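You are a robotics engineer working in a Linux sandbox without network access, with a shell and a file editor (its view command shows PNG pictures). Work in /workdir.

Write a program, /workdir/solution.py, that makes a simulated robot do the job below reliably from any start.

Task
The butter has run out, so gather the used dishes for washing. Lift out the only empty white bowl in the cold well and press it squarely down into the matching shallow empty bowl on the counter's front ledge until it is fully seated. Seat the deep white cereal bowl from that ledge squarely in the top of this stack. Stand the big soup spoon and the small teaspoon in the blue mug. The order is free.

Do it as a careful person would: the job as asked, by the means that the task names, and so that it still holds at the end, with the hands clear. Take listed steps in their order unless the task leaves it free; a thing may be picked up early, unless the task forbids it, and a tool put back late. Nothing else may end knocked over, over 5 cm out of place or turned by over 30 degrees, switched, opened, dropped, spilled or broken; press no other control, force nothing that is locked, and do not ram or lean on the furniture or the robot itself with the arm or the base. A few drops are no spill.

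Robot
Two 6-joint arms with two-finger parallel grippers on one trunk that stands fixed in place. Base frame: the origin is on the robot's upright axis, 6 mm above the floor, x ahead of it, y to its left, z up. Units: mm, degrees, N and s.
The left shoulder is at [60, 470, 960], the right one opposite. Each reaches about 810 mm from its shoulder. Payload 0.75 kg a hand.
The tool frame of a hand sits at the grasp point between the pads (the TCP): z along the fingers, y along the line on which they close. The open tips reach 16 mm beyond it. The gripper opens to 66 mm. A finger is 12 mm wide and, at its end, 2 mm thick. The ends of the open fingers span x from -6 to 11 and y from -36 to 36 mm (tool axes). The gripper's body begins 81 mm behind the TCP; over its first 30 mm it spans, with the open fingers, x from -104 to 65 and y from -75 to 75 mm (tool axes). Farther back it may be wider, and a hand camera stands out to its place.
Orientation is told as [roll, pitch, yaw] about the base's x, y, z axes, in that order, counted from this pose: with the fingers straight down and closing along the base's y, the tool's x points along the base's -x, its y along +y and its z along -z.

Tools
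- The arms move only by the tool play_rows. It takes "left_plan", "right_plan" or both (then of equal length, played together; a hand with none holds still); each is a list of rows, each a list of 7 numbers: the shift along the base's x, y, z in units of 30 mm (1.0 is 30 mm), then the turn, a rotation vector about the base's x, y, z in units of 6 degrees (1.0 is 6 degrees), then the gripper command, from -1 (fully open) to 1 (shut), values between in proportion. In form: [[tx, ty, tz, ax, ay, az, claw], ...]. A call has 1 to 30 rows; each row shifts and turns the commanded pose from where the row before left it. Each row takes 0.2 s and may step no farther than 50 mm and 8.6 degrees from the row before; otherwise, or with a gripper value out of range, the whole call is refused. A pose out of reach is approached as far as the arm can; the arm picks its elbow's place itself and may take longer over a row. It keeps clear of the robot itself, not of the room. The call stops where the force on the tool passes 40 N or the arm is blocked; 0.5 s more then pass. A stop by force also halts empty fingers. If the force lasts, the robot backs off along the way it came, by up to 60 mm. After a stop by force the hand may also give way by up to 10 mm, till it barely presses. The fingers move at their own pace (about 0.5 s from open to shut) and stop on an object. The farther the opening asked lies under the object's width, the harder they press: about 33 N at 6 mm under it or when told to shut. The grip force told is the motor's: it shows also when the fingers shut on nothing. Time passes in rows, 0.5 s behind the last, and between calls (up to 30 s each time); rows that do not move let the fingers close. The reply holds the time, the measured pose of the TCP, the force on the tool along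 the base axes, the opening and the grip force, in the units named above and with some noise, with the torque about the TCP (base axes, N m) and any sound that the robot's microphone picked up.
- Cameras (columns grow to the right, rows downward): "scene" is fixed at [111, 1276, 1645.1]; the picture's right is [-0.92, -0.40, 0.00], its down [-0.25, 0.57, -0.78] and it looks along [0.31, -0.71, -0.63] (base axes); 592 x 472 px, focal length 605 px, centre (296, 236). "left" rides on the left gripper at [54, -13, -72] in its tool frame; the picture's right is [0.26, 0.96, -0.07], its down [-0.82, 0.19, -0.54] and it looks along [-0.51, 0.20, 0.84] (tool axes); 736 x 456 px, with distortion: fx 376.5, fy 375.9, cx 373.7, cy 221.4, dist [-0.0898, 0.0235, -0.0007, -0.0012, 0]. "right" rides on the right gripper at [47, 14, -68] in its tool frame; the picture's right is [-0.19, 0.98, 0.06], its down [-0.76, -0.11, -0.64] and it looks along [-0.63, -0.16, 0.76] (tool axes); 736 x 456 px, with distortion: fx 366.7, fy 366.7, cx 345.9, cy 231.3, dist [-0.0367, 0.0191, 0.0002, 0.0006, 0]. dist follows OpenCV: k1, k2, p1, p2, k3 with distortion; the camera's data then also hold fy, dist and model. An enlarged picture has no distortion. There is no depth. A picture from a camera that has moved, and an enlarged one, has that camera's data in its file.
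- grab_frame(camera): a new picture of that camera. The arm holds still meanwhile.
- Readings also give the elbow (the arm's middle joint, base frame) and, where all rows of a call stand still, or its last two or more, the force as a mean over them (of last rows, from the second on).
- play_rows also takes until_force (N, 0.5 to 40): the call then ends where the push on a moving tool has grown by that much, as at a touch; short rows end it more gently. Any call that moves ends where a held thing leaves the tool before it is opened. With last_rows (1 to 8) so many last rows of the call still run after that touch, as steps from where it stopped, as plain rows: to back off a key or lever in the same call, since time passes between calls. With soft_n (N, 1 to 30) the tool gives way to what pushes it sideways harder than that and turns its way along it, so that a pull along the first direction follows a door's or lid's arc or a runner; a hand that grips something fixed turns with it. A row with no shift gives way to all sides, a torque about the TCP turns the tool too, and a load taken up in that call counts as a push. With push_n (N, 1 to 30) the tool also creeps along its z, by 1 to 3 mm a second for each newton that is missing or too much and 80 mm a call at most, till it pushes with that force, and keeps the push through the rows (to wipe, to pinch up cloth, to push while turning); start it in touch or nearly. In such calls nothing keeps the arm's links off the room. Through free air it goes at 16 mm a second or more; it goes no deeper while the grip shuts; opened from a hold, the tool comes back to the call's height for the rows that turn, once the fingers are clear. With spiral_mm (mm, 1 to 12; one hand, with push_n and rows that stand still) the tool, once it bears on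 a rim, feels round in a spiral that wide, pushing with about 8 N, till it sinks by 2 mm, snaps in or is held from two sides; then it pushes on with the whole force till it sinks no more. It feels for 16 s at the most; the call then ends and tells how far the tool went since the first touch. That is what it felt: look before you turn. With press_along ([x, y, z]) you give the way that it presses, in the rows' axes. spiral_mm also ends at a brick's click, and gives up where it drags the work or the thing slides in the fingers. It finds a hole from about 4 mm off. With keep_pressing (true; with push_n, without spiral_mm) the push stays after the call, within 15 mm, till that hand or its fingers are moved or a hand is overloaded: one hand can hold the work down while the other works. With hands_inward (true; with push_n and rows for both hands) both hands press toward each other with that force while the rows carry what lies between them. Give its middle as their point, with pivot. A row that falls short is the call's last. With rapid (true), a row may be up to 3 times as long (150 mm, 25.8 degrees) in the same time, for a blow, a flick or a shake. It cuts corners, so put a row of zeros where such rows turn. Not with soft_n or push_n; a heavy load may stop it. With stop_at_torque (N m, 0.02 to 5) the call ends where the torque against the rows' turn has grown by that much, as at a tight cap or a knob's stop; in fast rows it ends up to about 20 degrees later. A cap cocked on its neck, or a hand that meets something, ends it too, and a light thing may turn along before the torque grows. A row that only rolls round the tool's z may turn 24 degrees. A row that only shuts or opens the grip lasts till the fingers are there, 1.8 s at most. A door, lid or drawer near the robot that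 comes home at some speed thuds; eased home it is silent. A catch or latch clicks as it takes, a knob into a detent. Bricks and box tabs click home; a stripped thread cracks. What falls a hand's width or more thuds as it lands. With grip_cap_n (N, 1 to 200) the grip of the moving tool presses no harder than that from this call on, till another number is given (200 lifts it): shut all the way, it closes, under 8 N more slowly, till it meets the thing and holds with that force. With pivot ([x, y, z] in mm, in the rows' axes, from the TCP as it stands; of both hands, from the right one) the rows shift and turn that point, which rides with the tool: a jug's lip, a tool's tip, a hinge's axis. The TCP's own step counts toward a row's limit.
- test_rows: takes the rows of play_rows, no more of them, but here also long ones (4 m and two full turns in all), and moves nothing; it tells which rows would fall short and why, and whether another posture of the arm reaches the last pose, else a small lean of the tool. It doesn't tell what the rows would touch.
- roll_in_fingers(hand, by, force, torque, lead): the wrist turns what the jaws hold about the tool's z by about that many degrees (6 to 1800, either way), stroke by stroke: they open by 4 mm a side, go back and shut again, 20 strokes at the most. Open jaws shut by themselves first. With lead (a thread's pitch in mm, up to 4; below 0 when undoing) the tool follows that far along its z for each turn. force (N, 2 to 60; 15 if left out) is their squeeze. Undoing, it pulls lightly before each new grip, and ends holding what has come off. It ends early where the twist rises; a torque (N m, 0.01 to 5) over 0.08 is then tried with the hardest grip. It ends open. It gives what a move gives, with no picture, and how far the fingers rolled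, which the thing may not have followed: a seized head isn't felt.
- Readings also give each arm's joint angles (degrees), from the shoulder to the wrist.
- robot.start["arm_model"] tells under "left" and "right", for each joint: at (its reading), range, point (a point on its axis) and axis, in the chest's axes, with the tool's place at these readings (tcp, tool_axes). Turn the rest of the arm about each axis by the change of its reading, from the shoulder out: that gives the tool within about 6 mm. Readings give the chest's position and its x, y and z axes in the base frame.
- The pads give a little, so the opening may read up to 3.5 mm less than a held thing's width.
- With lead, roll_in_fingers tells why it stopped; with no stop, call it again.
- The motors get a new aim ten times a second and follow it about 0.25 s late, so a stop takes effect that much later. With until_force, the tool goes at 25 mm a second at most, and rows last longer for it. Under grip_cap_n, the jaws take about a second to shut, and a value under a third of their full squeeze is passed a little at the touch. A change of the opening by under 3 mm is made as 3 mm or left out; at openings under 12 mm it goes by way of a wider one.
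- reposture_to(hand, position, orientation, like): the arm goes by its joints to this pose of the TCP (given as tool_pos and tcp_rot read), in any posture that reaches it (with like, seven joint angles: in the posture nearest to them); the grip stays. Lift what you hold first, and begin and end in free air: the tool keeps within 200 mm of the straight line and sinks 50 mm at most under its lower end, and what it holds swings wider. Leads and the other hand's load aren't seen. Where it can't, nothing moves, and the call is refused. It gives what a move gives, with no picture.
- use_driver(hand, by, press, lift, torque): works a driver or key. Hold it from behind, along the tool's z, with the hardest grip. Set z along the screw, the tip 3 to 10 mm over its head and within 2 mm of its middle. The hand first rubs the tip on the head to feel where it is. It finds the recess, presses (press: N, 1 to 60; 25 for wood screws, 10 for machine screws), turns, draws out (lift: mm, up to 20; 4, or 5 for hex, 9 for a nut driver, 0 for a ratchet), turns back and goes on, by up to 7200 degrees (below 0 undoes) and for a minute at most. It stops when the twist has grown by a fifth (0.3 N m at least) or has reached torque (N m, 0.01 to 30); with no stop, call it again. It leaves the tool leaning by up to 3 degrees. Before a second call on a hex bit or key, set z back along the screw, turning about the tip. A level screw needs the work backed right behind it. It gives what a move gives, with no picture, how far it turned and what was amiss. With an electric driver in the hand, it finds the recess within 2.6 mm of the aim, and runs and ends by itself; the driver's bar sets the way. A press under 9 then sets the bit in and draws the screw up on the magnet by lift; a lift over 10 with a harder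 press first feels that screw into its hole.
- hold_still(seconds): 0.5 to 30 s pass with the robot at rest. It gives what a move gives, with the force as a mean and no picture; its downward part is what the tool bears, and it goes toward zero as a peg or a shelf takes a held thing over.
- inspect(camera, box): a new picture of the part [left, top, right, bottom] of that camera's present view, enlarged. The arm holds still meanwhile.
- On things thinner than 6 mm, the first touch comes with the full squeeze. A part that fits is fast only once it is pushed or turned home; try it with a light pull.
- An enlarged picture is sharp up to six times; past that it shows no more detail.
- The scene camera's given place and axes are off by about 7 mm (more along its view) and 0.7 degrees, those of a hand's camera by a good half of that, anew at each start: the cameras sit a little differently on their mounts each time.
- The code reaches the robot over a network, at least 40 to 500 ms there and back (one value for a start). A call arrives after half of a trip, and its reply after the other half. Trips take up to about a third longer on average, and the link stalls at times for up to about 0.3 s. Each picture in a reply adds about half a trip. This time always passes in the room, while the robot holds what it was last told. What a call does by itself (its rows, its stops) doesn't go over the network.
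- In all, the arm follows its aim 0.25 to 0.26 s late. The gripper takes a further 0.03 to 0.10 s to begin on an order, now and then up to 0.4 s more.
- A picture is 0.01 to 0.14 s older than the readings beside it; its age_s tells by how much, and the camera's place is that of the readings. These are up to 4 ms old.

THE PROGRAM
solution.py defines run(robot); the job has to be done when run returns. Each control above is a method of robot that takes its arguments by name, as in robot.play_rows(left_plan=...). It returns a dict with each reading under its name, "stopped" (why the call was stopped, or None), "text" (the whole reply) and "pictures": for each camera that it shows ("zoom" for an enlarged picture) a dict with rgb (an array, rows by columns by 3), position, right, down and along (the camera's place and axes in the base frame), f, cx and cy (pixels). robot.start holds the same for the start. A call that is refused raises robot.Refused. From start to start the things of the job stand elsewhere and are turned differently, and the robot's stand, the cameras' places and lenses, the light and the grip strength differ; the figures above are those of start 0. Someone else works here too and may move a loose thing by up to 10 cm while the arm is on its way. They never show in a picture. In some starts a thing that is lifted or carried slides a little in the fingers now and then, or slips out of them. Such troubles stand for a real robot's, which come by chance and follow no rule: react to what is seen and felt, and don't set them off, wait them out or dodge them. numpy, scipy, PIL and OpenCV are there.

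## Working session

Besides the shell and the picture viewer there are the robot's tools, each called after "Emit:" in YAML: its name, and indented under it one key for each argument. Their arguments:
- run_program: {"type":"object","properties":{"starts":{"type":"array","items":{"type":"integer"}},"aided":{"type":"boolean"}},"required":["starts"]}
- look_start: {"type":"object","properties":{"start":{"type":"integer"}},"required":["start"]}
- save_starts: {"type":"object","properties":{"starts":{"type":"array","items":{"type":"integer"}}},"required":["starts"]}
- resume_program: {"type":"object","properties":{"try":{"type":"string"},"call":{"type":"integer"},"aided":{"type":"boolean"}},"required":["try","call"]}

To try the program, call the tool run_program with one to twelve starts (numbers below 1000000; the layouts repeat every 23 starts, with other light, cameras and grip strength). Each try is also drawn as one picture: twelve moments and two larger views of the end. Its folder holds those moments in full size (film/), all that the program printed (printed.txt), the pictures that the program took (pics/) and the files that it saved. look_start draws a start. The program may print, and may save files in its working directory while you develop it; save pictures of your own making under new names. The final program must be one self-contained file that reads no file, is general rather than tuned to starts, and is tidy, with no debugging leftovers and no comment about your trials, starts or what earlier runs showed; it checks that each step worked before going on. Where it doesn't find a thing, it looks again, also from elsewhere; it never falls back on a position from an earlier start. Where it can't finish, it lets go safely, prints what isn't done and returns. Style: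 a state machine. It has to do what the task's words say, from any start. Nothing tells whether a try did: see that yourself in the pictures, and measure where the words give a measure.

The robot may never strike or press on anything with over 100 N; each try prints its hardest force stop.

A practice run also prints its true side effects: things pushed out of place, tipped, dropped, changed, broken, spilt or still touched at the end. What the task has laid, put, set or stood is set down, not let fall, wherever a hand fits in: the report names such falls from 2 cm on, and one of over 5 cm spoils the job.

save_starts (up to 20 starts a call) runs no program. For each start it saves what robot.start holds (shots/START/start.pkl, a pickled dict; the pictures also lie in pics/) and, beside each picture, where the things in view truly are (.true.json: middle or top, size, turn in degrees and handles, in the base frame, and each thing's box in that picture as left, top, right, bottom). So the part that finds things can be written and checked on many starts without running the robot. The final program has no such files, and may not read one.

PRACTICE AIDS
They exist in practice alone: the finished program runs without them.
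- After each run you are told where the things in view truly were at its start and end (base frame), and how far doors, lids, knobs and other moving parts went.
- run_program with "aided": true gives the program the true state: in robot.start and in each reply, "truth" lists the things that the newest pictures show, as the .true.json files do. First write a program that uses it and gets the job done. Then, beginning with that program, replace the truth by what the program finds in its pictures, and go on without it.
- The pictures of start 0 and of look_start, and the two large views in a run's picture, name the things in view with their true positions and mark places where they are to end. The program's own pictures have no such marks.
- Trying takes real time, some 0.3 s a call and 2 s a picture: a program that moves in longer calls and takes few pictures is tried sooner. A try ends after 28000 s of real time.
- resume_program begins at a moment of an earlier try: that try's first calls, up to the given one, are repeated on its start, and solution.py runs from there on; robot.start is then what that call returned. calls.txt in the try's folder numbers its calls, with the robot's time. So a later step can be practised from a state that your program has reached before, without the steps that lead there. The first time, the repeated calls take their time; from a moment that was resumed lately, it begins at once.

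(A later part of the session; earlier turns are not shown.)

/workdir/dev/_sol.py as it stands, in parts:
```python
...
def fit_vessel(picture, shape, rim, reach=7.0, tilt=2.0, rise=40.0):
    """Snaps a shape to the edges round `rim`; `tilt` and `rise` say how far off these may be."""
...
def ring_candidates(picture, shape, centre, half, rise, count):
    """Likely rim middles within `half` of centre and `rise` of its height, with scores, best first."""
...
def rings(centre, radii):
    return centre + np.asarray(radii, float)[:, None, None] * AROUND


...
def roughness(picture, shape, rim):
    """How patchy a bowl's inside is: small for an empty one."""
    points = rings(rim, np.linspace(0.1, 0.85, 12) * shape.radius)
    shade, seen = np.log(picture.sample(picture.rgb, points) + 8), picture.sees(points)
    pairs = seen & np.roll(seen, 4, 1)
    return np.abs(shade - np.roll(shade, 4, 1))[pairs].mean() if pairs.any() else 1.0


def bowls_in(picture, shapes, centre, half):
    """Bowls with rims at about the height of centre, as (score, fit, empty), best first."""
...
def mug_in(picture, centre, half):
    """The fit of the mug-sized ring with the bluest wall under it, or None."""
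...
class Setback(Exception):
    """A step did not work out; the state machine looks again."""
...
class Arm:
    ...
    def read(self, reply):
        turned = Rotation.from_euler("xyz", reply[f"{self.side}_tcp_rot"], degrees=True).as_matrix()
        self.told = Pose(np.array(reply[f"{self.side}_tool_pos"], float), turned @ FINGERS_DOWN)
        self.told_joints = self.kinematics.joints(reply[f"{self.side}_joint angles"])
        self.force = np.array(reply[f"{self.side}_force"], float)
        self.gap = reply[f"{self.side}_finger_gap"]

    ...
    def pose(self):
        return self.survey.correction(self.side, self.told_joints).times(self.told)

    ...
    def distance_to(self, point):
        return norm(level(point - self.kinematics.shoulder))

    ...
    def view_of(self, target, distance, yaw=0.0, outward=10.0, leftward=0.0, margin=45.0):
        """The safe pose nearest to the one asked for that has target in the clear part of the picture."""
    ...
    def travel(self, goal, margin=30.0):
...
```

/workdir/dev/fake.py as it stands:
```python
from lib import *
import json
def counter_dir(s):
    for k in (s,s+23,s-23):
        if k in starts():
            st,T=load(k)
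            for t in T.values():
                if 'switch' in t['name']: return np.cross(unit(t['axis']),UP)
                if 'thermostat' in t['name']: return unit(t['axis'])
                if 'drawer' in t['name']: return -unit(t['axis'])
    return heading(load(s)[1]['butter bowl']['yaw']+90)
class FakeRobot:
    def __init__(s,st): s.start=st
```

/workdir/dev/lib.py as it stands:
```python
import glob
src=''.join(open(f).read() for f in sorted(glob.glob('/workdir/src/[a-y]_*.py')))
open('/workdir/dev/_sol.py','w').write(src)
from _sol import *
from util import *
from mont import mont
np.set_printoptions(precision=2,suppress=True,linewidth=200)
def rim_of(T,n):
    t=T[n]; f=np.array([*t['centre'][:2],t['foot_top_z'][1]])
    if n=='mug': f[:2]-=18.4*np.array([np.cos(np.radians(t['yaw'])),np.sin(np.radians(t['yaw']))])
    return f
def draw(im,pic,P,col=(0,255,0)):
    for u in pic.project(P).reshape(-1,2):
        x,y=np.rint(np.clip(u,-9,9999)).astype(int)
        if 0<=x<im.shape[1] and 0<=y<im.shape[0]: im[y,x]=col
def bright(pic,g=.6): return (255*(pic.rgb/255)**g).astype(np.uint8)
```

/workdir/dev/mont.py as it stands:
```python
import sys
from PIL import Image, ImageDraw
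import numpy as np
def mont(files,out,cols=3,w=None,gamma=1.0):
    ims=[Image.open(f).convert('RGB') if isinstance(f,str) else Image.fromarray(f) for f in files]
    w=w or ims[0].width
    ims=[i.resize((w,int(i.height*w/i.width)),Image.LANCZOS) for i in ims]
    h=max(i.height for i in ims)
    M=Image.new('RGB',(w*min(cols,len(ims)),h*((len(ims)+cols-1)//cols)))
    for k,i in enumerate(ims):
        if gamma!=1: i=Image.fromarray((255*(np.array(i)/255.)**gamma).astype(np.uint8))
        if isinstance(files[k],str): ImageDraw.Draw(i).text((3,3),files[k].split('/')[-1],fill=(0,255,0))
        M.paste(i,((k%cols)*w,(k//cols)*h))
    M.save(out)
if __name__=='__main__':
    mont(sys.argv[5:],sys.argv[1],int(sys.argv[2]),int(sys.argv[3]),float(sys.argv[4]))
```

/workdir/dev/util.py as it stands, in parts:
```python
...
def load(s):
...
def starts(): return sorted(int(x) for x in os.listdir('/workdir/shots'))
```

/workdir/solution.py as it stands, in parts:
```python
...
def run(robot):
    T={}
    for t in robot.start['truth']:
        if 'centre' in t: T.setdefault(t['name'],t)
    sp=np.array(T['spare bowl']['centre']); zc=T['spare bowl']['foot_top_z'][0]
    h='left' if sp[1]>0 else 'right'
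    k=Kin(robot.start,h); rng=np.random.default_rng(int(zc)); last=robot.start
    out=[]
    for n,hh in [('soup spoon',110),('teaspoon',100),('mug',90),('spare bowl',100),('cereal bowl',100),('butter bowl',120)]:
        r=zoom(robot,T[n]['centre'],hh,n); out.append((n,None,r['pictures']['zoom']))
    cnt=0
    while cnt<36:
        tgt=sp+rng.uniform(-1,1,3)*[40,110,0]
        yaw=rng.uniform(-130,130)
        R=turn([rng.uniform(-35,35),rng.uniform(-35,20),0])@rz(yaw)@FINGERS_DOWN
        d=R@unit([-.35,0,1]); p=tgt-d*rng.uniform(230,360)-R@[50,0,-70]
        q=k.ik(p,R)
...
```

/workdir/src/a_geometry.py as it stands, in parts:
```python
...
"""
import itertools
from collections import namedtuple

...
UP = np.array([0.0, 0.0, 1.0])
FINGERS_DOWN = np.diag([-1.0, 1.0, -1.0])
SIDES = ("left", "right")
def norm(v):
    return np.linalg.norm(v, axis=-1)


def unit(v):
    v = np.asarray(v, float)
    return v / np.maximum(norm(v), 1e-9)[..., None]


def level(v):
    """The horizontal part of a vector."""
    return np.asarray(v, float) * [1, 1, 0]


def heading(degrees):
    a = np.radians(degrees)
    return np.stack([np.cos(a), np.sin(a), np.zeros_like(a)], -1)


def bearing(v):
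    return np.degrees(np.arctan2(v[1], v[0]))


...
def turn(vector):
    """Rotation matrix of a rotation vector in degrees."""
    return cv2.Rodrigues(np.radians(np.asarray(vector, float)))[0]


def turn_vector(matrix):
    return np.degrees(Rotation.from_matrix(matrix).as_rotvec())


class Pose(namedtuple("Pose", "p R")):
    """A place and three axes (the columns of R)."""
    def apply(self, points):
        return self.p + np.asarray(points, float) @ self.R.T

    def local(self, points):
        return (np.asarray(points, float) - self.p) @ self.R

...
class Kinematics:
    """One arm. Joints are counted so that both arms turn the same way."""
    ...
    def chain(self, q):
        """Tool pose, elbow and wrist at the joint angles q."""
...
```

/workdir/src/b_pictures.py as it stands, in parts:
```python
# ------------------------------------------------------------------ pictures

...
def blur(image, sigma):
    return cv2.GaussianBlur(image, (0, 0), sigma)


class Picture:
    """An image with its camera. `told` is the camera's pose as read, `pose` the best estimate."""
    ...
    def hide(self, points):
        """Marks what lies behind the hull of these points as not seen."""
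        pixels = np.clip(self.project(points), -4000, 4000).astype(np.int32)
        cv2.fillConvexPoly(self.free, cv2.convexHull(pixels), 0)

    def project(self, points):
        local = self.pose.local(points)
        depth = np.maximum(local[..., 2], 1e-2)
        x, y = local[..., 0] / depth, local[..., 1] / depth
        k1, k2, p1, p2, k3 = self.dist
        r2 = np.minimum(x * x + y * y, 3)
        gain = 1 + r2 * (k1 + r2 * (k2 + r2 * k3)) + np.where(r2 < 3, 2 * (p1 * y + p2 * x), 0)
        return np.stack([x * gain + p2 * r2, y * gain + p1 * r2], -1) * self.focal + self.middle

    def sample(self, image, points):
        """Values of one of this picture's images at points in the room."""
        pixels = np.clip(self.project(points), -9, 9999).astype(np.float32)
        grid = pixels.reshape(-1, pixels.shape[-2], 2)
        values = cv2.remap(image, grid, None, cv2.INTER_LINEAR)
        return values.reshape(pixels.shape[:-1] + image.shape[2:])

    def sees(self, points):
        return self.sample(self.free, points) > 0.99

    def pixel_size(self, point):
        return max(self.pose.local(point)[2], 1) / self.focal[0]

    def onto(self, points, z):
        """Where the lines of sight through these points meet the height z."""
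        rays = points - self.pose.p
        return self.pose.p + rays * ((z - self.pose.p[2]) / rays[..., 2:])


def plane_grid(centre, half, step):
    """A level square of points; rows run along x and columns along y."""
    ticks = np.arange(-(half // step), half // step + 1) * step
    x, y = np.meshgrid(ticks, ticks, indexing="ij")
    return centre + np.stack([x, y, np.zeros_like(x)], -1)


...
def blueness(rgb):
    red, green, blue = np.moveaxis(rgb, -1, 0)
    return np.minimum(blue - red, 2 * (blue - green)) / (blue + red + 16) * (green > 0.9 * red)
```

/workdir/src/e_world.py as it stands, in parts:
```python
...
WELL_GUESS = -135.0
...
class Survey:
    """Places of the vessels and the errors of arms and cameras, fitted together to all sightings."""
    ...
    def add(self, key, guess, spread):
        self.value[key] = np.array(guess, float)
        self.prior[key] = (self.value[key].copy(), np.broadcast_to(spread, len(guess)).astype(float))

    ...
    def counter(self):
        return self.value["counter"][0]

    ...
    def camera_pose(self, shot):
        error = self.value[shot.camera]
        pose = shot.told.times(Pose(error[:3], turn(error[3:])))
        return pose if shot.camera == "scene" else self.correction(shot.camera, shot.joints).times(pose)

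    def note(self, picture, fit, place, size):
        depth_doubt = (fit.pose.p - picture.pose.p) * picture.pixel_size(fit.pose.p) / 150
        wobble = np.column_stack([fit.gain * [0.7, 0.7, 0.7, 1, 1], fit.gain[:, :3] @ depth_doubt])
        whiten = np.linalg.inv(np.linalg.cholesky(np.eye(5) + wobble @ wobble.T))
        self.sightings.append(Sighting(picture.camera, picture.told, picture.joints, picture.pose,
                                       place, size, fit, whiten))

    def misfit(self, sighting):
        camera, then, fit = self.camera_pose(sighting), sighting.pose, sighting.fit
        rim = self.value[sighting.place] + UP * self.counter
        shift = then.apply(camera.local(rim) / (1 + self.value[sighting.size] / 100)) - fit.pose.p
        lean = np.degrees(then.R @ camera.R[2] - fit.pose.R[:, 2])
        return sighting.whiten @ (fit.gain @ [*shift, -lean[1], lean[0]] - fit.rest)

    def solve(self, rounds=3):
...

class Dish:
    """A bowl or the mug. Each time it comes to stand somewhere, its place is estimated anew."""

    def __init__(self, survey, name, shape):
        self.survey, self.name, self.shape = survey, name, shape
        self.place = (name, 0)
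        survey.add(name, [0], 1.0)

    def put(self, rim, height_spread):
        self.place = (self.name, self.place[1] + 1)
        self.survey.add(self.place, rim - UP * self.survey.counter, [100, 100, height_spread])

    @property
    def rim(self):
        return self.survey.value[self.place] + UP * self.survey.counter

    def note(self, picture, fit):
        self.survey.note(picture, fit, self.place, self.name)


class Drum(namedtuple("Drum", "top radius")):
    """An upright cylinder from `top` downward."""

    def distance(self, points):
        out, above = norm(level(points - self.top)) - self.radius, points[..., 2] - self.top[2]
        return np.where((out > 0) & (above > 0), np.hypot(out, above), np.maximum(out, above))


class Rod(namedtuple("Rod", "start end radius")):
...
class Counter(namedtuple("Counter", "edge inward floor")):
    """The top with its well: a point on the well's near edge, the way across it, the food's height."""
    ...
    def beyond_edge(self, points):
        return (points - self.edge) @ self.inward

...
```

```bash
cd /workdir && python - <<'EOF'
p='src/b_pictures.py'; s=open(p).read()
s=s.replace('''    def project(self, points):''','''    def without(self, hulls):
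        """A copy in which these hulls hide what lies behind them."""
        other = copy.copy(self)
        other.free = self.free.copy()
        for points in hulls:
            ahead = points[self.pose.local(points)[:, 2] > 0.4 * norm(points - self.pose.p)]
            if len(ahead) > 2:
                other.hide(ahead)
        return other

    def project(self, points):''')
open(p,'w').write(s)
p='src/a_geometry.py'; s=open(p).read()
s=s.replace("import itertools\n","import copy\nimport itertools\n")
open(p,'w').write(s)
p='src/e_world.py'; s=open(p).read()
a=s.index('class Dish:'); b=s.index('class Drum(')
s=s[:a]+'''class Dish:
    """A bowl or the mug. Each time it comes to stand somewhere, its place is estimated anew."""

    def __init__(self, survey, name, shape, foot=0.0):
        self.survey, self.name, self.shape = survey, name, shape
        self.place, self.known = (name, 0), False
        survey.add(name, [0], 1.0)
        survey.add(self.place, UP * (foot + shape.height), 1.0)

    def put(self, rim, height, spread):
        """Starts anew from a rim seen there, and `height` above the counter give or take `spread`."""
        self.place, self.known = (self.name, self.place[1] + 1), True
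        self.survey.add(self.place, level(rim) + UP * height, [100, 100, spread])

    @property
    def height(self):
        return self.survey.value[self.place][2]

    @property
    def rim(self):
        return self.survey.value[self.place] + UP * self.survey.counter

    def note(self, picture, fit):
        return self.survey.note(picture, fit, self.place, self.name)


'''+s[b:]
s=s.replace('''                                       place, size, fit, whiten))

    def misfit(self, sighting):
''','''                                       place, size, fit, whiten))
        return self.sightings[-1]

    def difference(self, sighting):
        """Shift and tilt from a vessel as sighted to where it is held to be."""
''').replace('''        return sighting.whiten @ (fit.gain @ [*shift, -lean[1], lean[0]] - fit.rest)
''','''        return np.array([*shift, -lean[1], lean[0]])

    def misfit(self, sighting):
        return sighting.whiten @ (sighting.fit.gain @ self.difference(sighting) - sighting.fit.rest)
''')
open(p,'w').write(s)
EOF
cat > src/g_room.py <<'EOF'
# ------------------------------------------------------------------ looking round

def well_edge(pictures, middle, inward):
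    """The well's near edge, where the dark ledge ends: a point on it and the way across."""
    angle, distance = bearing(inward), 130.0
    shades = [np.log(blur(picture.rgb.mean(2), 1.0) + 10) for picture in pictures]
    for angles, distances, step in ((np.arange(-45, 46, 1.5), np.arange(-70, 100, 3.0), 5.0),
                                    (np.arange(-2, 2.1, 0.25), np.arange(-6, 6.1, 0.5), 1.2)):
        ways = heading(angle + angles)[:, None, None]
        feet = middle - ways * (distance + distances)[:, None, None]
        lines = feet + np.cross(UP, ways) * np.arange(-250, 251, 10.0)[:, None]
        score, count = 0, 1
        for picture, shade in zip(pictures, shades):
            before, beyond = lines - ways * step, lines + ways * step
            seen = picture.sees(before) & picture.sees(beyond) & (((feet - picture.pose.p) * ways).sum(-1) > 0)
            rise = np.clip(picture.sample(shade, beyond) - picture.sample(shade, before), -1.5, 1.5)
            score, count = score + (rise * seen).sum(2), count + seen.sum(2)
        best = np.unravel_index(score.argmax(), score.shape)
        if score[best] < 0.3 * count[best] + 5:
            raise Setback("the well's edge is not seen")
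        angle, distance = angle + angles[best[0]], distance + distances[best[1]]
    return middle - heading(angle) * distance, heading(angle)


def mug_handle(pictures, rim):
    """The way the mug's handle points: where it is blue beside the mug in all pictures."""
    bend = np.radians(np.arange(-60, 61, 20))[:, None, None]
    points = rim + AROUND * (MUG.radius + 4 + 27 * np.cos(bend)) + UP * (29 * np.sin(bend) - 42)
    body = np.vstack([rim + AROUND * (MUG.radius + 2) - UP * down for down in (0, MUG.height)])
    blue, count = 0, 3
    for picture in pictures:
        seen = picture.without([body]).sees(points)
        blue += (np.clip(blueness(picture.sample(blur(picture.rgb, 1.0), points)), -0.05, 0.15) * seen).sum(0)
        count += seen.sum(0)
    return AROUND[gaussian_filter1d(blue / count, 2, mode="wrap").argmax()]


class Room:
    """Takes the pictures and keeps track of where things are."""

    def __init__(self, robot):
        self.robot = robot
        self.survey = Survey({side: Kinematics(robot.start, side) for side in SIDES})
        self.arms = {side: Arm(robot, side, self.survey, self.obstacles) for side in SIDES}
        self.scene = Picture(robot.start["pictures"]["scene"], "scene")
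        self.base = Dish(self.survey, "shallow bowl", SHALLOW)
        self.cereal = Dish(self.survey, "cereal bowl", DEEP)
        self.butter = Dish(self.survey, "butter bowl", SHALLOW, WELL_GUESS)
        self.mug = Dish(self.survey, "blue mug", MUG)
        self.dishes = [self.base, self.cereal, self.butter, self.mug]
        self.counter, self.handle, self.others = None, None, {}

    @property
    def known(self):
        return [dish for dish in self.dishes if dish.known]

    def on_counter(self, point):
        return level(point) + UP * self.survey.counter

    def obstacles(self, side):
        things = {dish.name: Drum(dish.rim, dish.shape.radius) for dish in self.known}
        things["counter"] = self.counter or Drum(self.on_counter(UP), 5000)
        if self.mug.known and self.handle is not None:
            for down in (22, 45, 66):
                root = self.mug.rim - UP * down
                things["handle", down] = Rod(root, root + self.handle * (MUG.radius + 25), 15)
        other = next(arm for arm in self.arms.values() if arm.side != side)
        _, elbow, wrist = other.kinematics.chain(other.told_joints)
        return {**things, **self.others, "other arm": Rod(elbow, wrist, 50),
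                "other hand": Rod(wrist, other.told.apply([0, 0, -80]), 120)}

    def shoot(self, camera, box=None):
        if box:
            data = self.robot.inspect(camera=camera, box=box)["pictures"]["zoom"]
        else:
            data = self.robot.grab_frame(camera=camera)["pictures"][camera]
        arm = self.arms.get(camera)
        picture = Picture(data, camera, arm.told, arm.told_joints, arm.gap) if arm else Picture(data, camera)
        picture.pose = self.survey.camera_pose(picture)
        return picture

    def zoom(self, point, half):
        """An enlarged picture of the scene camera's, `half` to each side of a point."""
        self.scene.pose = self.survey.camera_pose(self.scene)
        reach = np.minimum(half / self.scene.pixel_size(point) / self.scene.size[1], 0.49) * self.scene.size
        middle = np.clip(self.scene.project(point), reach, self.scene.size - reach)
        return self.shoot("scene", [int(v) for v in (*(middle - reach), *(middle + reach))])

    def look(self, arm, target, distance, *angles):
        arm.travel(arm.view_of(target, distance, *angles))
        return self.shoot(arm.side)

    def is_free(self, rim, dish):
        return all(norm(level(rim - other.rim)) > 0.8 * (dish.shape.radius + other.shape.radius)
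                   or abs(rim[2] - other.rim[2]) > 90 for other in self.known if other is not dish)

    def spot_dishes(self, picture, centre, half):
        """Searches a picture for the dishes whose places aren't known."""
        for dish in self.dishes:
            if dish.known:
                continue
            if self.base.known:
                centre, half = self.base.rim, 520
            at = self.on_counter(centre) + UP * dish.height
            if dish is self.mug:
                fits = filter(None, [mug_in(picture, at, half)])
            elif dish.height < 0:
                fits = [fit for score, fit, empty in bowls_in(picture, [SHALLOW], at, half)
                        if empty and score > 0.25 and self.is_free(picture.onto(fit.pose.p, at[2] + 145), dish)]
            else:
                fits = [fit for score, fit, _ in bowls_in(picture, [SHALLOW, DEEP], at, half) if score > 0.42]
            for fit in fits:
                if not dish.known and self.is_free(fit.pose.p, dish):
                    dish.put(fit.pose.p, dish.height, 2 if dish is self.mug else 15)
                    dish.note(picture, fit)

    def clear_of_ledge(self, picture):
        """The picture without what the ledge hides of the well."""
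        if self.counter is None:
            return picture
        tile = np.array([[0, 0], [0, 40], [-150, 0], [-150, 40]]) + [2, 0]
        axes = np.array([self.counter.inward, self.counter.along])
        return picture.without([self.counter.edge + (tile + [0, y]) @ axes for y in range(-240, 240, 40)])

    def sight(self, dish, picture, reach, rise, least=0.4):
        """How a picture shows a dish that is within `reach` of its known place, or None."""
        if dish.height < 0:
            picture = self.clear_of_ledge(picture)
        if picture.sees(rings(dish.rim, [dish.shape.radius])).mean() < least - reach / 300:
            return None
        for _, rim in ring_candidates(picture, dish.shape, dish.rim, reach, rise, 3):
            fit = fit_vessel(picture, dish.shape, rim)
            if (fit and fit.seen > least and fit.support > 0.65 and self.is_free(fit.pose.p, dish)
                    and abs(fit.pose.p[2] - dish.rim[2]) < 2 * rise + 10
                    and (dish.height > 0 or roughness(picture, dish.shape, fit.pose.p) < 0.11)):
                return fit
        return None

    def observe(self, picture, dishes, reach=115.0, rise=10.0, least=0.4):
        """Learns from a picture where these dishes stand. Returns those that it shows."""
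        fits = {dish: self.sight(dish, picture, reach, rise, least) for dish in dishes}
        notes = {dish: dish.note(picture, fit) for dish, fit in fits.items() if fit}
        self.survey.solve()
        for dish, sighting in notes.items():
            if norm(np.cross(self.survey.difference(sighting)[:3], unit(dish.rim - picture.pose.p))) > 5:
                self.survey.sightings = [s for s in self.survey.sightings if s is not sighting]
                dish.put(sighting.fit.pose.p, dish.height, 2)
                dish.note(picture, sighting.fit)
                self.survey.solve()
        picture.pose = self.survey.camera_pose(picture)
        return list(notes)

    def calibrate(self, arm):
        """Looks at the ledge from several sides, which shows the errors of the arm's readings."""
        standing = [dish for dish in self.known if dish.height > 0]
        nearest = sorted(standing, key=lambda dish: abs(arm.distance_to(dish.rim) - 450))
        pictures = []
        for k, view in enumerate(((330, 0, 15, 0), (300, 65, 0, 20), (270, 110, 30, 0),
                                  (280, -10, -5, -22), (270, -75, 25, -10), (250, 0, 35, 15))):
            pictures.append(self.look(arm, nearest[k % len(nearest)].rim, *view))
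            self.observe(pictures[-1], standing, *((70, 30) if k < 2 else (115, 10)))
        for picture in pictures:
            picture.pose = self.survey.camera_pose(picture)
        return pictures


EOF
cat > src/z_dev.py <<'EOF'
import pickle, time
np.set_printoptions(precision=1, suppress=True, linewidth=220)
def log(*a):
    with open('log.txt','a') as f: print(*a,file=f)
def truth_of(r):
    T={}
    for t in r.get('truth') or []:
        if 'centre' in t:
            if t['name']=='mug' and abs(t['foot_top_z'][1]-t['foot_top_z'][0]-95)>2 and 'mug' in T: continue
            if t['name']=='mug' and 'mug' in T and 'spare bowl' in T and norm(np.subtract(t['centre'],T['spare bowl']['centre']))>norm(np.subtract(T['mug']['centre'],T['spare bowl']['centre'])): continue
            T[t['name']]=t
    return T
def rim_of(T,n):
    t=T[n]; f=np.array([*t['centre'][:2],t['foot_top_z'][1]])
    if n=='mug': f-=18.4*heading(t['yaw'])
    return f
TN={'shallow bowl':'spare bowl','blue mug':'mug'}
_play=Arm.play
def play(self,poses,rest=0,**o):
    r=_play(self,poses,rest,**o)
    log('   play',self.side[0],len(poses),o or '','at',self.pose.p,'err',(self.pose.p-poses[-1].p) if len(poses) else '',turn_vector(self.pose.R@poses[-1].R.T) if len(poses) else '','F',self.force,'gap',self.gap,r or '')
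    return r
Arm.play=play
_sight=Room.sight
def sight(self,dish,picture,*a):
    f=_sight(self,dish,picture,*a)
    if f: log('   sight',picture.camera,dish.name,f'{f.support:.2f} {f.seen:.2f}',f.pose.p-dish.rim,turn_vector(f.pose.R)[:2])
    return f
Room.sight=sight
def report(room,T):
    log('ERR',*[f'{d.place} {d.rim-rim_of(T,TN.get(d.name,d.name))}' for d in room.known if TN.get(d.name,d.name) in T],'counter',round(room.survey.counter,1))
def survey_all(robot):
    T=truth_of(robot.start); room=Room(robot)
    room.spot_dishes(room.scene,np.array([500.,0,0]),1000); report(room,T)
    room.survey.solve()
    for d in room.known: room.observe(room.zoom(d.rim,d.shape.radius+45),[d],40,25)
    report(room,T)
    if room.base.height>room.cereal.height:
        a,b=room.base.rim,room.cereal.rim
        room.survey.sightings=[s for s in room.survey.sightings if s.size not in (room.base.name,room.cereal.name)]
        for d,r in ((room.base,b),(room.cereal,a)): d.put(r,d.shape.height,15)
        for d in (room.base,room.cereal): room.observe(room.zoom(d.rim,d.shape.radius+45),[d],40,25)
        report(room,T)
    arm=min(room.arms.values(),key=lambda a:a.distance_to(room.butter.rim))
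    for o in room.arms.values():
        if o is not arm: o.travel(Pose(o.kinematics.shoulder+[240,0,200],FINGERS_DOWN),60)
    pics=room.calibrate(arm); report(room,T)
    way=np.cross(room.cereal.rim-room.mug.rim,UP); way*=np.sign(way@(room.butter.rim-room.base.rim))
    room.counter=Counter(*well_edge(pics,room.on_counter(room.butter.rim),way),room.butter.rim[2]-10)
    room.handle=mug_handle(pics,room.mug.rim)
    for v in ((330,0,10,0),(300,0,15,15)):
        pics.append(room.look(arm,room.butter.rim,*v)); room.observe(pics[-1],room.known)
    report(room,T)
    log('WALL',room.counter.beyond_edge(room.butter.rim),bearing(room.counter.inward),'handle',bearing(room.handle),T['mug']['yaw'],room.survey.value[arm.side,'joints'])
    for k in (1,2):
        g=plane_grid(np.zeros(3),200,.7)[::-1,::-1]@turn([0,0,bearing(room.counter.inward)]).T+room.butter.rim
        cv2.imwrite(f'top{k}.png',pics[-k].sample(pics[-k].rgb,g)[...,::-1])
    return room,arm
def save(room,name):
    robot=room.robot
    pickle.dump((room.survey.value,room.survey.prior,[(d.place,d.known) for d in room.dishes],tuple(room.counter),room.handle,[(s.camera,tuple(s.told),s.joints,tuple(s.pose),s.place,s.size,(tuple(s.fit.pose),*s.fit[1:]),s.whiten) for s in room.survey.sightings]),open(name,'wb'))
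def run(robot):
    room,arm=survey_all(robot)
    save(room,'room.pkl')
EOF
cat > build.sh <<'EOF'
#!/bin/bash
cd /workdir; if [ "$1" = final ]; then cat src/[a-y]_*.py > solution.py; else cat src/[a-z]_*.py > solution.py; fi; python -m pyflakes solution.py 2>/dev/null || python -m py_compile solution.py; wc -l solution.py
EOF
chmod +x build.sh; ./build.sh
cd dev; cat > t11.py <<'EOF'
from fake import *
import time
TN={'shallow bowl':'spare bowl','blue mug':'mug'}
for s in starts():
    st,T=load(s); room=Room(FakeRobot(st)); t0=time.time()
    room.spot_dishes(room.scene,np.array([500.,0,0]),1000); room.survey.solve()
    R={d.name:d.rim for d in room.known}
    if room.base.height>room.cereal.height: R['shallow bowl'],R['cereal bowl']=R['cereal bowl'],R['shallow bowl']
    e=[round(norm(r-rim_of(T,TN.get(n,n)))) for n,r in R.items()]
    print(s,e,round(abs(room.base.height-room.cereal.height)),'BAD' if len(e)<4 or max(e)>40 else '',end='; ')
print(time.time()-t0)
EOF
OMP_NUM_THREADS=1 python t11.py
```

```text
1061 solution.py
0 [17, 16, 11, 17] 20 ; 1 [15, 16, 22, 14] 21 ; 2 [15, 19, 11, 14] 5 ; 3 [14, 12, 12, 15] 19 ; 4 [21, 21, 21, 32] 6 ; 5 [16, 17, 17, 25] 25 ; 6 [10, 13, 4, 10] 20 ; 7 [9, 5, 9, 11] 24 ; 8 [5, 8, 4, 6] 21 ; 9 [13, 9, 8, 13] 14 ; 10 [6, 5, 8, 10] 21 ; 11 [19, 19, 13, 19] 20 ; 12 [24, 15, 15, 19] 11 ; 13 [12, 14, 14, 14] 20 ; 14 [10, 14, 14, 11] 15 ; 15 [181, 156, 13, 16] 3 BAD; 16 [14, 22, 9, 15] 22 ; 17 [15, 15, 16, 16] 21 ; 18 [7, 12, 8, 9] 23 ; 19 [16, 13, 15, 18] 25 ; 20 [4, 10, 10, 5] 8 ; 21 [31, 44, 21, 29] 22 BAD; 22 [15, 15, 16, 13] 19 ; 23 [25, 20, 17, 25] 16 ; 24 [13, 12, 7, 16] 19 ; 25 [8, 9, 5, 10] 19 ; 26 [23, 21, 23, 17] 21 ; 27 [8, 8, 27, 10] 19 ; 28 [15, 26, 9, 11] 22 ; 29 [10, 10, 9, 8] 19 ; 30 [15, 22, 23, 12] 7 ; 31 [13, 13, 9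, 11] 19 ; 32 [11, 10, 16, 13] 19 ; 33 [173, 207, 16, 21] 1 BAD; 34 [13, 11, 27, 15] 20 ; 35 [8, 7, 6, 9] 18 ; 36 [20, 24, 20, 15] 22 ; 37 [14, 14, 15, 12] 18 ; 38 [5, 5, 3, 8] 20 ; 39 [9, 12, 6, 11] 21 ; 1.0927398204803467
```

Emit:
run_program:
  starts: [9,19,1,5]
  aided: true

```text
start 9: the program crashed; ended at 32 s after 17 calls; force stops 0; side effects: none; picture: runs/005_start9/film.png
truly, at the start (base frame, mm): butter bowl middle [748.0, 486.0, 794.0], turned -95.0 degrees; spare bowl top [562.0, 470.0, 909.0], turned -86.0 degrees; cereal bowl middle [612.0, 646.0, 937.0], turned 80.0 degrees; butter bowl top [748.0, 486.0, 775.0], turned -95.0 degrees; soup spoon middle [406.0, 224.0, 912.0], turned -99.0 degrees; teaspoon middle [538.0, 80.0, 910.0], turned 165.0 degrees; mug middle [578.0, -581.0, 950.0], turned -117.0 degrees; tumbler middle [470.0, -730.0, 945.0], turned -97.0 degrees; mug middle [537.0, 307.0, 950.0], turned -26.0 degrees; fridge switch middle [341.0, 282.0, 795.0], turned to 10.0 degrees (shut -10.0, open 10.0); glass cupboard drawer middle [483.0, -349.0, 782.0], slid to 0.0 (shut 0.0, open 475.0); fridge thermostat middle [323.0, 198.0, 793.0], turned to -25.0 degrees (shut -75.0, open 75.0); spare bowl middle [562.0, 470.0, 928.0], turned -86.0 degrees
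truly, at the end (base frame, mm): butter bowl middle [748.0, 486.0, 794.0], turned -95.0 degrees; cereal bowl middle [612.0, 646.0, 937.0], turned 80.0 degrees; butter bowl top [748.0, 486.0, 775.0], turned -95.0 degrees; soup spoon middle [406.0, 224.0, 912.0], turned -99.0 degrees; teaspoon middle [538.0, 80.0, 910.0], turned 165.0 degrees; spare bowl middle [562.0, 470.0, 928.0], turned -86.0 degrees; mug middle [537.0, 307.0, 950.0], turned -26.0 degrees; mug middle [578.0, -581.0, 950.0], turned -117.0 degrees; tumbler middle [470.0, -730.0, 945.0], turned -97.0 degrees; serving fork middle [729.0, 640.0, 786.0], turned -113.0 degrees; foil lid middle [701.0, 372.0, 828.0], its own corners [[683.0, 394.0, 822.0], [683.0, 348.0, 819.0], [719.0, 351.0, 835.0], [717.0, 395.0, 837.0]], 100% lying open; foil lid middle [699.0, 342.0, 834.0], its own corners [[674.0, 344.0, 819.0], [688.0, 326.0, 858.0], [723.0, 341.0, 849.0], [708.0, 358.0, 812.0]], 64% lying open; ham slice middle [781.0, 663.0, 774.0], its own corners [[736.0, 645.0, 769.0], [762.0, 608.0, 771.0], [832.0, 636.0, 772.0], [827.0, 680.0, 772.0]], 76% lying open; foil lid middle [749.0, 361.0, 822.0], its own corners [[721.0, 366.0, 822.0], [749.0, 333.0, 810.0], [778.0, 357.0, 822.0], [749.0, 388.0, 833.0]], 100% lying open; ham slice middle [778.0, 686.0, 775.0], its own corners [[736.0, 665.0, 769.0], [759.0, 637.0, 769.0], [829.0, 670.0, 770.0], [821.0, 705.0, 772.0]], 71% lying open; foil lid middle [674.0, 303.0, 830.0], its own corners [[645.0, 302.0, 832.0], [680.0, 273.0, 839.0], [703.0, 304.0, 828.0], [668.0, 330.0, 822.0]], 100% lying open
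truly, parts that move: fridge switch turns from -10 (shut) to 10 (open) degrees: 10 at the start, 10 to 10 on the way, 10 at the end; glass cupboard drawer slides from 0 (shut) to 475 (open) mm: 0 at the start, 0 to 0 on the way, 0 at the end; fridge thermostat turns from -75 (shut) to 75 (open) degrees: -25 at the start, -25 to -25 on the way, -25 at the end
Traceback (most recent call last):
  File "solution.py", line 1060, in run
    room,arm=survey_all(robot)
             ~~~~~~~~~~^^^^^^^
  File "solution.py", line 1046, in survey_all
    room.counter=Counter(*well_edge(pics,room.on_counter(room.butter.rim),way),room.butter.rim[2]-10)
                          ~~~~~~~~~^^^^^^^^^^^^^^^^^^^^^^^^^^^^^^^^^^^^^^^^^^^
  File "solution.py", line 851, in well_edge
    raise Setback("the well's edge is not seen")
<run_path>.Setback: the well's edge is not seen

start 19: the program ran to its end; ended at 40 s after 22 calls; force stops 0; side effects: none; picture: runs/005_start19/film.png
truly, at the start (base frame, mm): butter bowl middle [690.0, 643.0, 797.0], turned -87.0 degrees; spare bowl top [518.0, 607.0, 912.0], turned -78.0 degrees; cereal bowl middle [508.0, 803.0, 940.0], turned -88.0 degrees; butter bowl top [690.0, 643.0, 778.0], turned -87.0 degrees; soup spoon middle [341.0, 442.0, 916.0], turned -92.0 degrees; teaspoon middle [452.0, 169.0, 913.0], turned -78.0 degrees; mug middle [503.0, 425.0, 954.0], turned 172.0 degrees; tumbler middle [506.0, -586.0, 949.0], turned -93.0 degrees; fridge switch middle [311.0, 415.0, 799.0], turned to 10.0 degrees (shut -10.0, open 10.0); fridge thermostat middle [299.0, 330.0, 796.0], turned to -25.0 degrees (shut -75.0, open 75.0); spare bowl middle [518.0, 607.0, 931.0], turned -78.0 degrees; tumbler middle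 [501.0, -696.0, 949.0], turned -93.0 degrees; mug middle [604.0, -431.0, 954.0], turned -113.0 degrees; lid middle [459.0, -876.0, 1111.0], turned to -0.0 degrees (shut 0.0, open 82.0); foil lid middle [642.0, 458.0, 834.0], its own corners [[613.0, 455.0, 836.0], [650.0, 429.0, 843.0], [671.0, 460.0, 832.0], [635.0, 484.0, 826.0]], 100% lying open; orange juice paddle middle [693.0, -666.0, 1081.0], turned to -0.0 degrees (shut 0.0, open 22.0)
truly, at the end (base frame, mm): butter bowl middle [690.0, 643.0, 797.0], turned -87.0 degrees; spare bowl top [518.0, 607.0, 912.0], turned -78.0 degrees; cereal bowl middle [508.0, 803.0, 940.0], turned -88.0 degrees; butter bowl top [690.0, 643.0, 778.0], turned -87.0 degrees; soup spoon middle [341.0, 442.0, 916.0], turned -92.0 degrees; teaspoon middle [452.0, 169.0, 913.0], turned -78.0 degrees; spare bowl middle [518.0, 607.0, 931.0], turned -78.0 degrees; foil lid middle [664.0, 529.0, 832.0], its own corners [[645.0, 549.0, 825.0], [648.0, 504.0, 822.0], [684.0, 509.0, 838.0], [679.0, 552.0, 841.0]], 100% lying open; mug middle [503.0, 425.0, 954.0], turned 172.0 degrees; foil lid middle [664.0, 499.0, 838.0], its own corners [[640.0, 499.0, 823.0], [654.0, 482.0, 862.0], [688.0, 499.0, 853.0], [673.0, 515.0, 816.0]], 64% lying open; cream cheese portion middle [668.0, 530.0, 824.0], turned -83.0 degrees; cream cheese portion middle [666.0, 492.0, 834.0], turned -46.0 degrees; foil lid middle [642.0, 458.0, 834.0], its own corners [[613.0, 455.0, 836.0], [650.0, 429.0, 843.0], [671.0, 460.0, 832.0], [635.0, 484.0, 826.0]], 100% lying open; foil lid middle [667.0, 489.0, 818.0], its own corners [[638.0, 485.0, 817.0], [675.0, 465.0, 835.0], [695.0, 494.0, 818.0], [659.0, 513.0, 803.0]], 100% lying open; foil lid middle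 [672.0, 459.0, 835.0], its own corners [[660.0, 444.0, 857.0], [686.0, 481.0, 851.0], [684.0, 473.0, 812.0], [659.0, 438.0, 820.0]], 21% lying open; foil lid middle [713.0, 521.0, 826.0], its own corners [[685.0, 524.0, 825.0], [715.0, 492.0, 813.0], [742.0, 518.0, 826.0], [712.0, 547.0, 837.0]], 100% lying open
truly, parts that move: fridge switch turns from -10 (shut) to 10 (open) degrees: 10 at the start, 10 to 10 on the way, 10 at the end; fridge thermostat turns from -75 (shut) to 75 (open) degrees: -25 at the start, -25 to -25 on the way, -25 at the end; lid turns from 0 (shut) to 82 (open) degrees: -0 at the start, -0 to -0 on the way, -0 at the end; orange juice paddle turns from 0 (shut) to 22 (open) degrees: -0 at the start, -0 to -0 on the way, -0 at the end
[ WARN:0@49.716] global loadsave.cpp:1063 imwrite_ Unsupported depth image for selected encoder is fallbacked to CV_8U.

start 1: the program ran to its end; ended at 35 s after 21 calls; force stops 0; side effects: none; picture: runs/005_start1/film.png
truly, at the start (base frame, mm): butter bowl middle [605.0, -306.0, 783.0], turned -96.0 degrees; spare bowl top [375.0, -329.0, 899.0], turned -101.0 degrees; cereal bowl middle [416.0, -141.0, 927.0], turned -106.0 degrees; butter bowl top [605.0, -306.0, 765.0], turned -96.0 degrees; soup spoon middle [343.0, -773.0, 902.0], turned -156.0 degrees; teaspoon middle [287.0, -593.0, 900.0], turned -133.0 degrees; side plate middle [429.0, 376.0, 933.0], turned -100.0 degrees; side plate middle [429.0, 376.0, 927.0], turned -105.0 degrees; side plate middle [429.0, 376.0, 921.0], turned -93.0 degrees; side plate middle [429.0, 376.0, 915.0], turned -93.0 degrees; spare bowl middle [375.0, -329.0, 917.0], turned -101.0 degrees; side plate middle [429.0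, 377.0, 909.0], turned -99.0 degrees; side plate middle [429.0, 376.0, 903.0], turned -113.0 degrees; mug middle [402.0, -599.0, 940.0], turned 66.0 degrees; fridge switch middle [217.0, -528.0, 785.0], turned to 10.0 degrees (shut -10.0, open 10.0); plate cupboard drawer middle [516.0, 419.0, 772.0], slid to 0.0 (shut 0.0, open 475.0)
truly, at the end (base frame, mm): butter bowl middle [605.0, -306.0, 783.0], turned -96.0 degrees; spare bowl top [375.0, -329.0, 899.0], turned -101.0 degrees; cereal bowl middle [416.0, -141.0, 927.0], turned -106.0 degrees; butter bowl top [605.0, -306.0, 765.0], turned -96.0 degrees; soup spoon middle [343.0, -773.0, 902.0], turned -156.0 degrees; teaspoon middle [287.0, -593.0, 900.0], turned -133.0 degrees; foil lid middle [574.0, -428.0, 818.0], its own corners [[556.0, -407.0, 811.0], [557.0, -453.0, 809.0], [593.0, -449.0, 825.0], [590.0, -406.0, 827.0]], 100% lying open; foil lid middle [573.0, -458.0, 824.0], its own corners [[548.0, -457.0, 809.0], [562.0, -475.0, 848.0], [597.0, -459.0, 839.0], [582.0, -443.0, 802.0]], 64% lying open; cream cheese portion middle [575.0, -465.0, 820.0], turned -48.0 degrees; foil lid middle [623.0, -438.0, 812.0], its own corners [[594.0, -434.0, 811.0], [624.0, -467.0, 800.0], [651.0, -442.0, 812.0], [622.0, -411.0, 823.0]], 100% lying open; foil lid middle [610.0, -476.0, 818.0], its own corners [[616.0, -448.0, 817.0], [593.0, -478.0, 793.0], [604.0, -504.0, 820.0], [626.0, -474.0, 842.0]], 69% lying open; cream cheese portion middle [623.0, -435.0, 804.0], turned -46.0 degrees; foil lid middle [575.0, -468.0, 804.0], its own corners [[547.0, -471.0, 804.0], [582.0, -493.0, 821.0], [604.0, -464.0, 805.0], [569.0, -444.0, 789.0]], 100% lying open; foil lid middle [579.0, -498.0, 821.0], its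 own corners [[567.0, -512.0, 843.0], [594.0, -477.0, 837.0], [591.0, -485.0, 799.0], [565.0, -519.0, 806.0]], 21% lying open; foil lid middle [549.0, -499.0, 820.0], its own corners [[521.0, -500.0, 822.0], [556.0, -528.0, 829.0], [578.0, -497.0, 818.0], [543.0, -472.0, 812.0]], 100% lying open; cream cheese portion middle [617.0, -478.0, 814.0], turned -126.0 degrees
truly, parts that move: fridge switch turns from -10 (shut) to 10 (open) degrees: 10 at the start, 10 to 10 on the way, 10 at the end; plate cupboard drawer slides from 0 (shut) to 475 (open) mm: 0 at the start, 0 to 0 on the way, 0 at the end; cold well thermostat turns from -75 (shut) to 75 (open) degrees: -25 at the start, -25 to -25 on the way, -25 at the end
[ WARN:0@45.151] global loadsave.cpp:1063 imwrite_ Unsupported depth image for selected encoder is fallbacked to CV_8U.

start 5: the program ran to its end; ended at 44 s after 21 calls; force stops 0; side effects: none; picture: runs/005_start5/film.png
truly, at the start (base frame, mm): butter bowl middle [709.0, 299.0, 784.0], turned -91.0 degrees; spare bowl top [496.0, 231.0, 899.0], turned -85.0 degrees; cereal bowl middle [478.0, 411.0, 927.0], turned 97.0 degrees; butter bowl top [709.0, 299.0, 765.0], turned -91.0 degrees; soup spoon middle [447.0, -198.0, 902.0], turned -95.0 degrees; mug top [567.0, 3.0, 900.0], turned 57.0 degrees; teaspoon middle [409.0, -19.0, 900.0], turned 128.0 degrees; fridge thermostat middle [344.0, -68.0, 783.0], turned to -25.0 degrees (shut -75.0, open 75.0); fridge switch middle [344.0, 18.0, 785.0], turned to 10.0 degrees (shut -10.0, open 10.0); mug middle [577.0, 18.0, 940.0], turned 57.0 degrees; spare bowl middle [496.0, 231.0, 918.0], turned -85.0 degrees; cold well thermostat middle [300.0, 450.0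, 783.0], turned to -25.0 degrees (shut -75.0, open 75.0)
truly, at the end (base frame, mm): butter bowl middle [709.0, 299.0, 784.0], turned -91.0 degrees; cereal bowl middle [478.0, 411.0, 927.0], turned 97.0 degrees; butter bowl top [709.0, 299.0, 765.0], turned -91.0 degrees; soup spoon middle [447.0, -198.0, 902.0], turned -95.0 degrees; teaspoon middle [409.0, -19.0, 900.0], turned 128.0 degrees; spare bowl middle [496.0, 231.0, 918.0], turned -85.0 degrees; foil lid middle [679.0, 178.0, 818.0], its own corners [[657.0, 195.0, 812.0], [667.0, 151.0, 809.0], [701.0, 160.0, 825.0], [691.0, 203.0, 827.0]], 100% lying open; cream cheese portion middle [682.0, 179.0, 811.0], turned -76.0 degrees; foil lid middle [683.0, 148.0, 824.0], its own corners [[659.0, 145.0, 809.0], [675.0, 130.0, 848.0], [707.0, 151.0, 839.0], [690.0, 165.0, 802.0]], 64% lying open; foil lid middle [729.0, 176.0, 812.0], its own corners [[700.0, 176.0, 812.0], [734.0, 148.0, 800.0], [758.0, 177.0, 812.0], [723.0, 202.0, 823.0]], 100% lying open; foil lid middle [687.0, 139.0, 804.0], its own corners [[659.0, 131.0, 804.0], [698.0, 115.0, 821.0], [714.0, 147.0, 805.0], [676.0, 161.0, 789.0]], 100% lying open; cream cheese portion middle [699.0, 176.0, 789.0], turned -73.0 degrees; cream cheese portion middle [729.0, 180.0, 804.0], turned -36.0 degrees; foil lid middle [667.0, 104.0, 820.0], its own corners [[639.0, 97.0, 822.0], [678.0, 77.0, 829.0], [695.0, 111.0, 818.0], [656.0, 130.0, 812.0]], 100% lying open; foil lid middle [723.0, 137.0, 819.0], its own corners [[724.0, 165.0, 817.0], [706.0, 132.0, 793.0], [722.0, 108.0, 820.0], [738.0, 141.0, 843.0]], 69% lying open; foil lid middle [696.0, 109.0, 821.0], its own corners [[687.0, 93.0, 843.0], [707.0, 133.0, 837.0], [706.0, 125.0, 799.0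], [686.0, 87.0, 806.0]], 21% lying open
truly, parts that move: fridge thermostat turns from -75 (shut) to 75 (open) degrees: -25 at the start, -25 to -25 on the way, -25 at the end; fridge switch turns from -10 (shut) to 10 (open) degrees: 10 at the start, 10 to 10 on the way, 10 at the end; cold well thermostat turns from -75 (shut) to 75 (open) degrees: -25 at the start, -25 to -25 on the way, -25 at the end; kitchen scale tare button slides from 0 (shut) to 2 (open) mm: -0 at the start, -0 to -0 on the way, -0 at the end; cooling switch turns from -10 (shut) to 10 (open) degrees: 10 at the start, 10 to 10 on the way, 10 at the end
[ WARN:0@50.111] global loadsave.cpp:1063 imwrite_ Unsupported depth image for selected encoder is fallbacked to CV_8U.
```

```bash
cd /workdir/runs && grep -h -E "ERR|WALL" 005_start{9,19,1,5}/log.txt | sed "s/ bowl//g; s/'//g"; grep -h play 005_start19/log.txt; cd ..; python dev/mont.py view/a.png 3 500 1.0 runs/005_start{19,1,5}/top2.png $(ls runs/005_start9/pics/*left.png | tail -6)
```

```text
ERR (shallow, 1) [ 3.9 -5.5 -2.5] (cereal, 1) [ 2.2 -9.2 -2.5] (butter, 1) [  2.  -13.8  -3.5] (blue mug, 1) [ 9.3  5.2 -3. ] counter 900.0
ERR (shallow, 1) [10.6 -4.6  3.4] (cereal, 1) [10.9 -4.7  1.8] (butter, 1) [12.2 -8.2 -3.6] (blue mug, 1) [  7.9 -10.3  -3.8] counter 899.5
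ERR (shallow, 1) [ 2.7 -5.8  1.8] (cereal, 1) [ 3.9 -5.6  2.6] (butter, 1) [ 4.1 -8.6 -1.6] (blue mug, 1) [ 2.3 -7.7  3.6] counter 906.4
ERR (shallow, 1) [13.5 -1.  -6.5] (cereal, 1) [14.2  1.2 -5.5] (butter, 1) [13.2  0.9 -7.5] (blue mug, 1) [19.5  4.7 -6. ] counter 900.0
ERR (shallow, 1) [10.2 -2.5 -2.1] (cereal, 1) [ 7.6 -2.2  0.7] (butter, 1) [ 9.4 -1.  -3. ] (blue mug, 1) [  6.  -10.   -6.8] counter 899.5
ERR (shallow, 1) [ 2.1 -1.7  0.6] (cereal, 1) [ 0.6 -1.5  2.8] (butter, 1) [ 2.3 -0.2  1.3] (blue mug, 1) [ 2.7 -2.5  3.1] counter 909.0
ERR (shallow, 1) [ 1.7 -1.3 -0.8] (cereal, 1) [ 0.3 -1.   1.4] (butter, 1) [2.1 0.4 0. ] (blue mug, 1) [ 2.3 -2.2  1.5] counter 907.4
WALL 83.33068948028318 -2.690085557486543 handle 174.0 172.0 [ 1.3  0.2 -0.  -3.7 -0.6 -1.9]
ERR (shallow, 1) [-8.4  9.9  7.5] (cereal, 1) [-9.8  4.   7.5] (butter, 1) [ 9.4 54.3  6.5] (blue mug, 1) [-8.5  1.6  7. ] counter 900.0
ERR (shallow, 1) [-3.8 14.3  3.8] (cereal, 1) [-4.4 14.8  5.5] (butter, 1) [-0.9 19.7 -1.8] (blue mug, 1) [-0.7 18.8 -2.9] counter 890.5
ERR (shallow, 1) [-0.9 -1.7  2.8] (cereal, 1) [-1.4 -2.2  3.7] (butter, 1) [ 1.6  2.6 -2.8] (blue mug, 1) [0.9 0.3 0.7] counter 893.7
ERR (shallow, 1) [-0.9 -1.6  2.9] (cereal, 1) [-1.5 -2.   4. ] (butter, 1) [ 0.9 -0.9  0.6] (blue mug, 1) [1.1 0.5 0.6] counter 893.7
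WALL 83.10122060646916 -5.071341590799207 handle 69.0 66.0 [ 0.8 -0.1 -0.6 -2.8  1.1  2.6]
ERR (shallow, 1) [9.4 8.6 7.5] (cereal, 1) [ 8.7 12.3  7.5] (butter, 1) [ 7.9 11.3  6.5] (blue mug, 1) [17.5 25.8  7. ] counter 900.0
ERR (shallow, 1) [ 6.4  5.  -3. ] (cereal, 1) [5.4 9.3 3.7] (butter, 1) [ 6.9 10.9 -0.7] (blue mug, 1) [ 8.4  5.8 -0.8] counter 892.3
ERR (shallow, 1) [3.5 5.4 5.9] (cereal, 1) [-0.8  5.9  5.9] (butter, 1) [1.9 9.2 4.5] (blue mug, 1) [5.8 7.1 7.1] counter 900.0
ERR (shallow, 1) [5.5 6.4 1.4] (cereal, 1) [1.2 7.6 1.5] (butter, 1) [ 4.8  8.4 -3.5] (blue mug, 1) [8.  7.8 3.4] counter 896.3
WALL 106.7829279536789 5.962720688216654 handle 57.00000000000001 57.0 [ 0.2 -0.5  0.5  1.6 -1.1 -2.3]
   play r 1  at [ 299.9 -469.9 1158. ] err [-0.3  0.2 -2.1] [-0.1  0.4  0.1] F [-4.2 -1.3 -6.8] gap 66.0 
   play l 8  at [ 465.2  425.4 1197.7] err [-0.1 -1.4 -2.1] [-0.3  0.3 -0.1] F [-8.4  1.1 -6.9] gap 66.0 
   play l 12  at [ 512.1  567.4 1135.2] err [ 1.3  0.3 -0.4] [ 1.1  0.7 -0.4] F [-12.5  -2.5  -6.7] gap 66.0 
   play l 10  at [ 413.5  764.8 1122.9] err [ 1.9  4.4 -8.6] [-0.9  1.1  0.3] F [12.  12.5  9.3] gap 66.0 
   play l 26  at [ 506.1  460.2 1171.1] err [-3.7 -1.7  8.3] [-0.   3.  -0.4] F [-25.5  -1.3 -20.4] gap 66.0 
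   play l 9  at [ 459.5  590.5 1127.1] err [ 4.8 -1.4 -7.4] [-0.4  0.8 -0.8] F [17.6  2.3 10.6] gap 66.0 
   play l 14  at [ 468.8  729.2 1133.4] err [-3.9 -1.   5.2] [ 0.8  1.4 -0.1] F [-16.   -6.7 -11.7] gap 66.0 
   play l 9  at [ 592.9  626.2 1051. ] err [-2.6  2.8 -1.9] [0.3 0.3 1.3] F [-30.3  -7.3 -13.9] gap 66.0 
   play l 4  at [610.8 567.9 997.4] err [  3.1  -0.7 -15.6] [-0.5  1.8 -0.7] F [28.6  0.9  6.6] gap 66.0 
```

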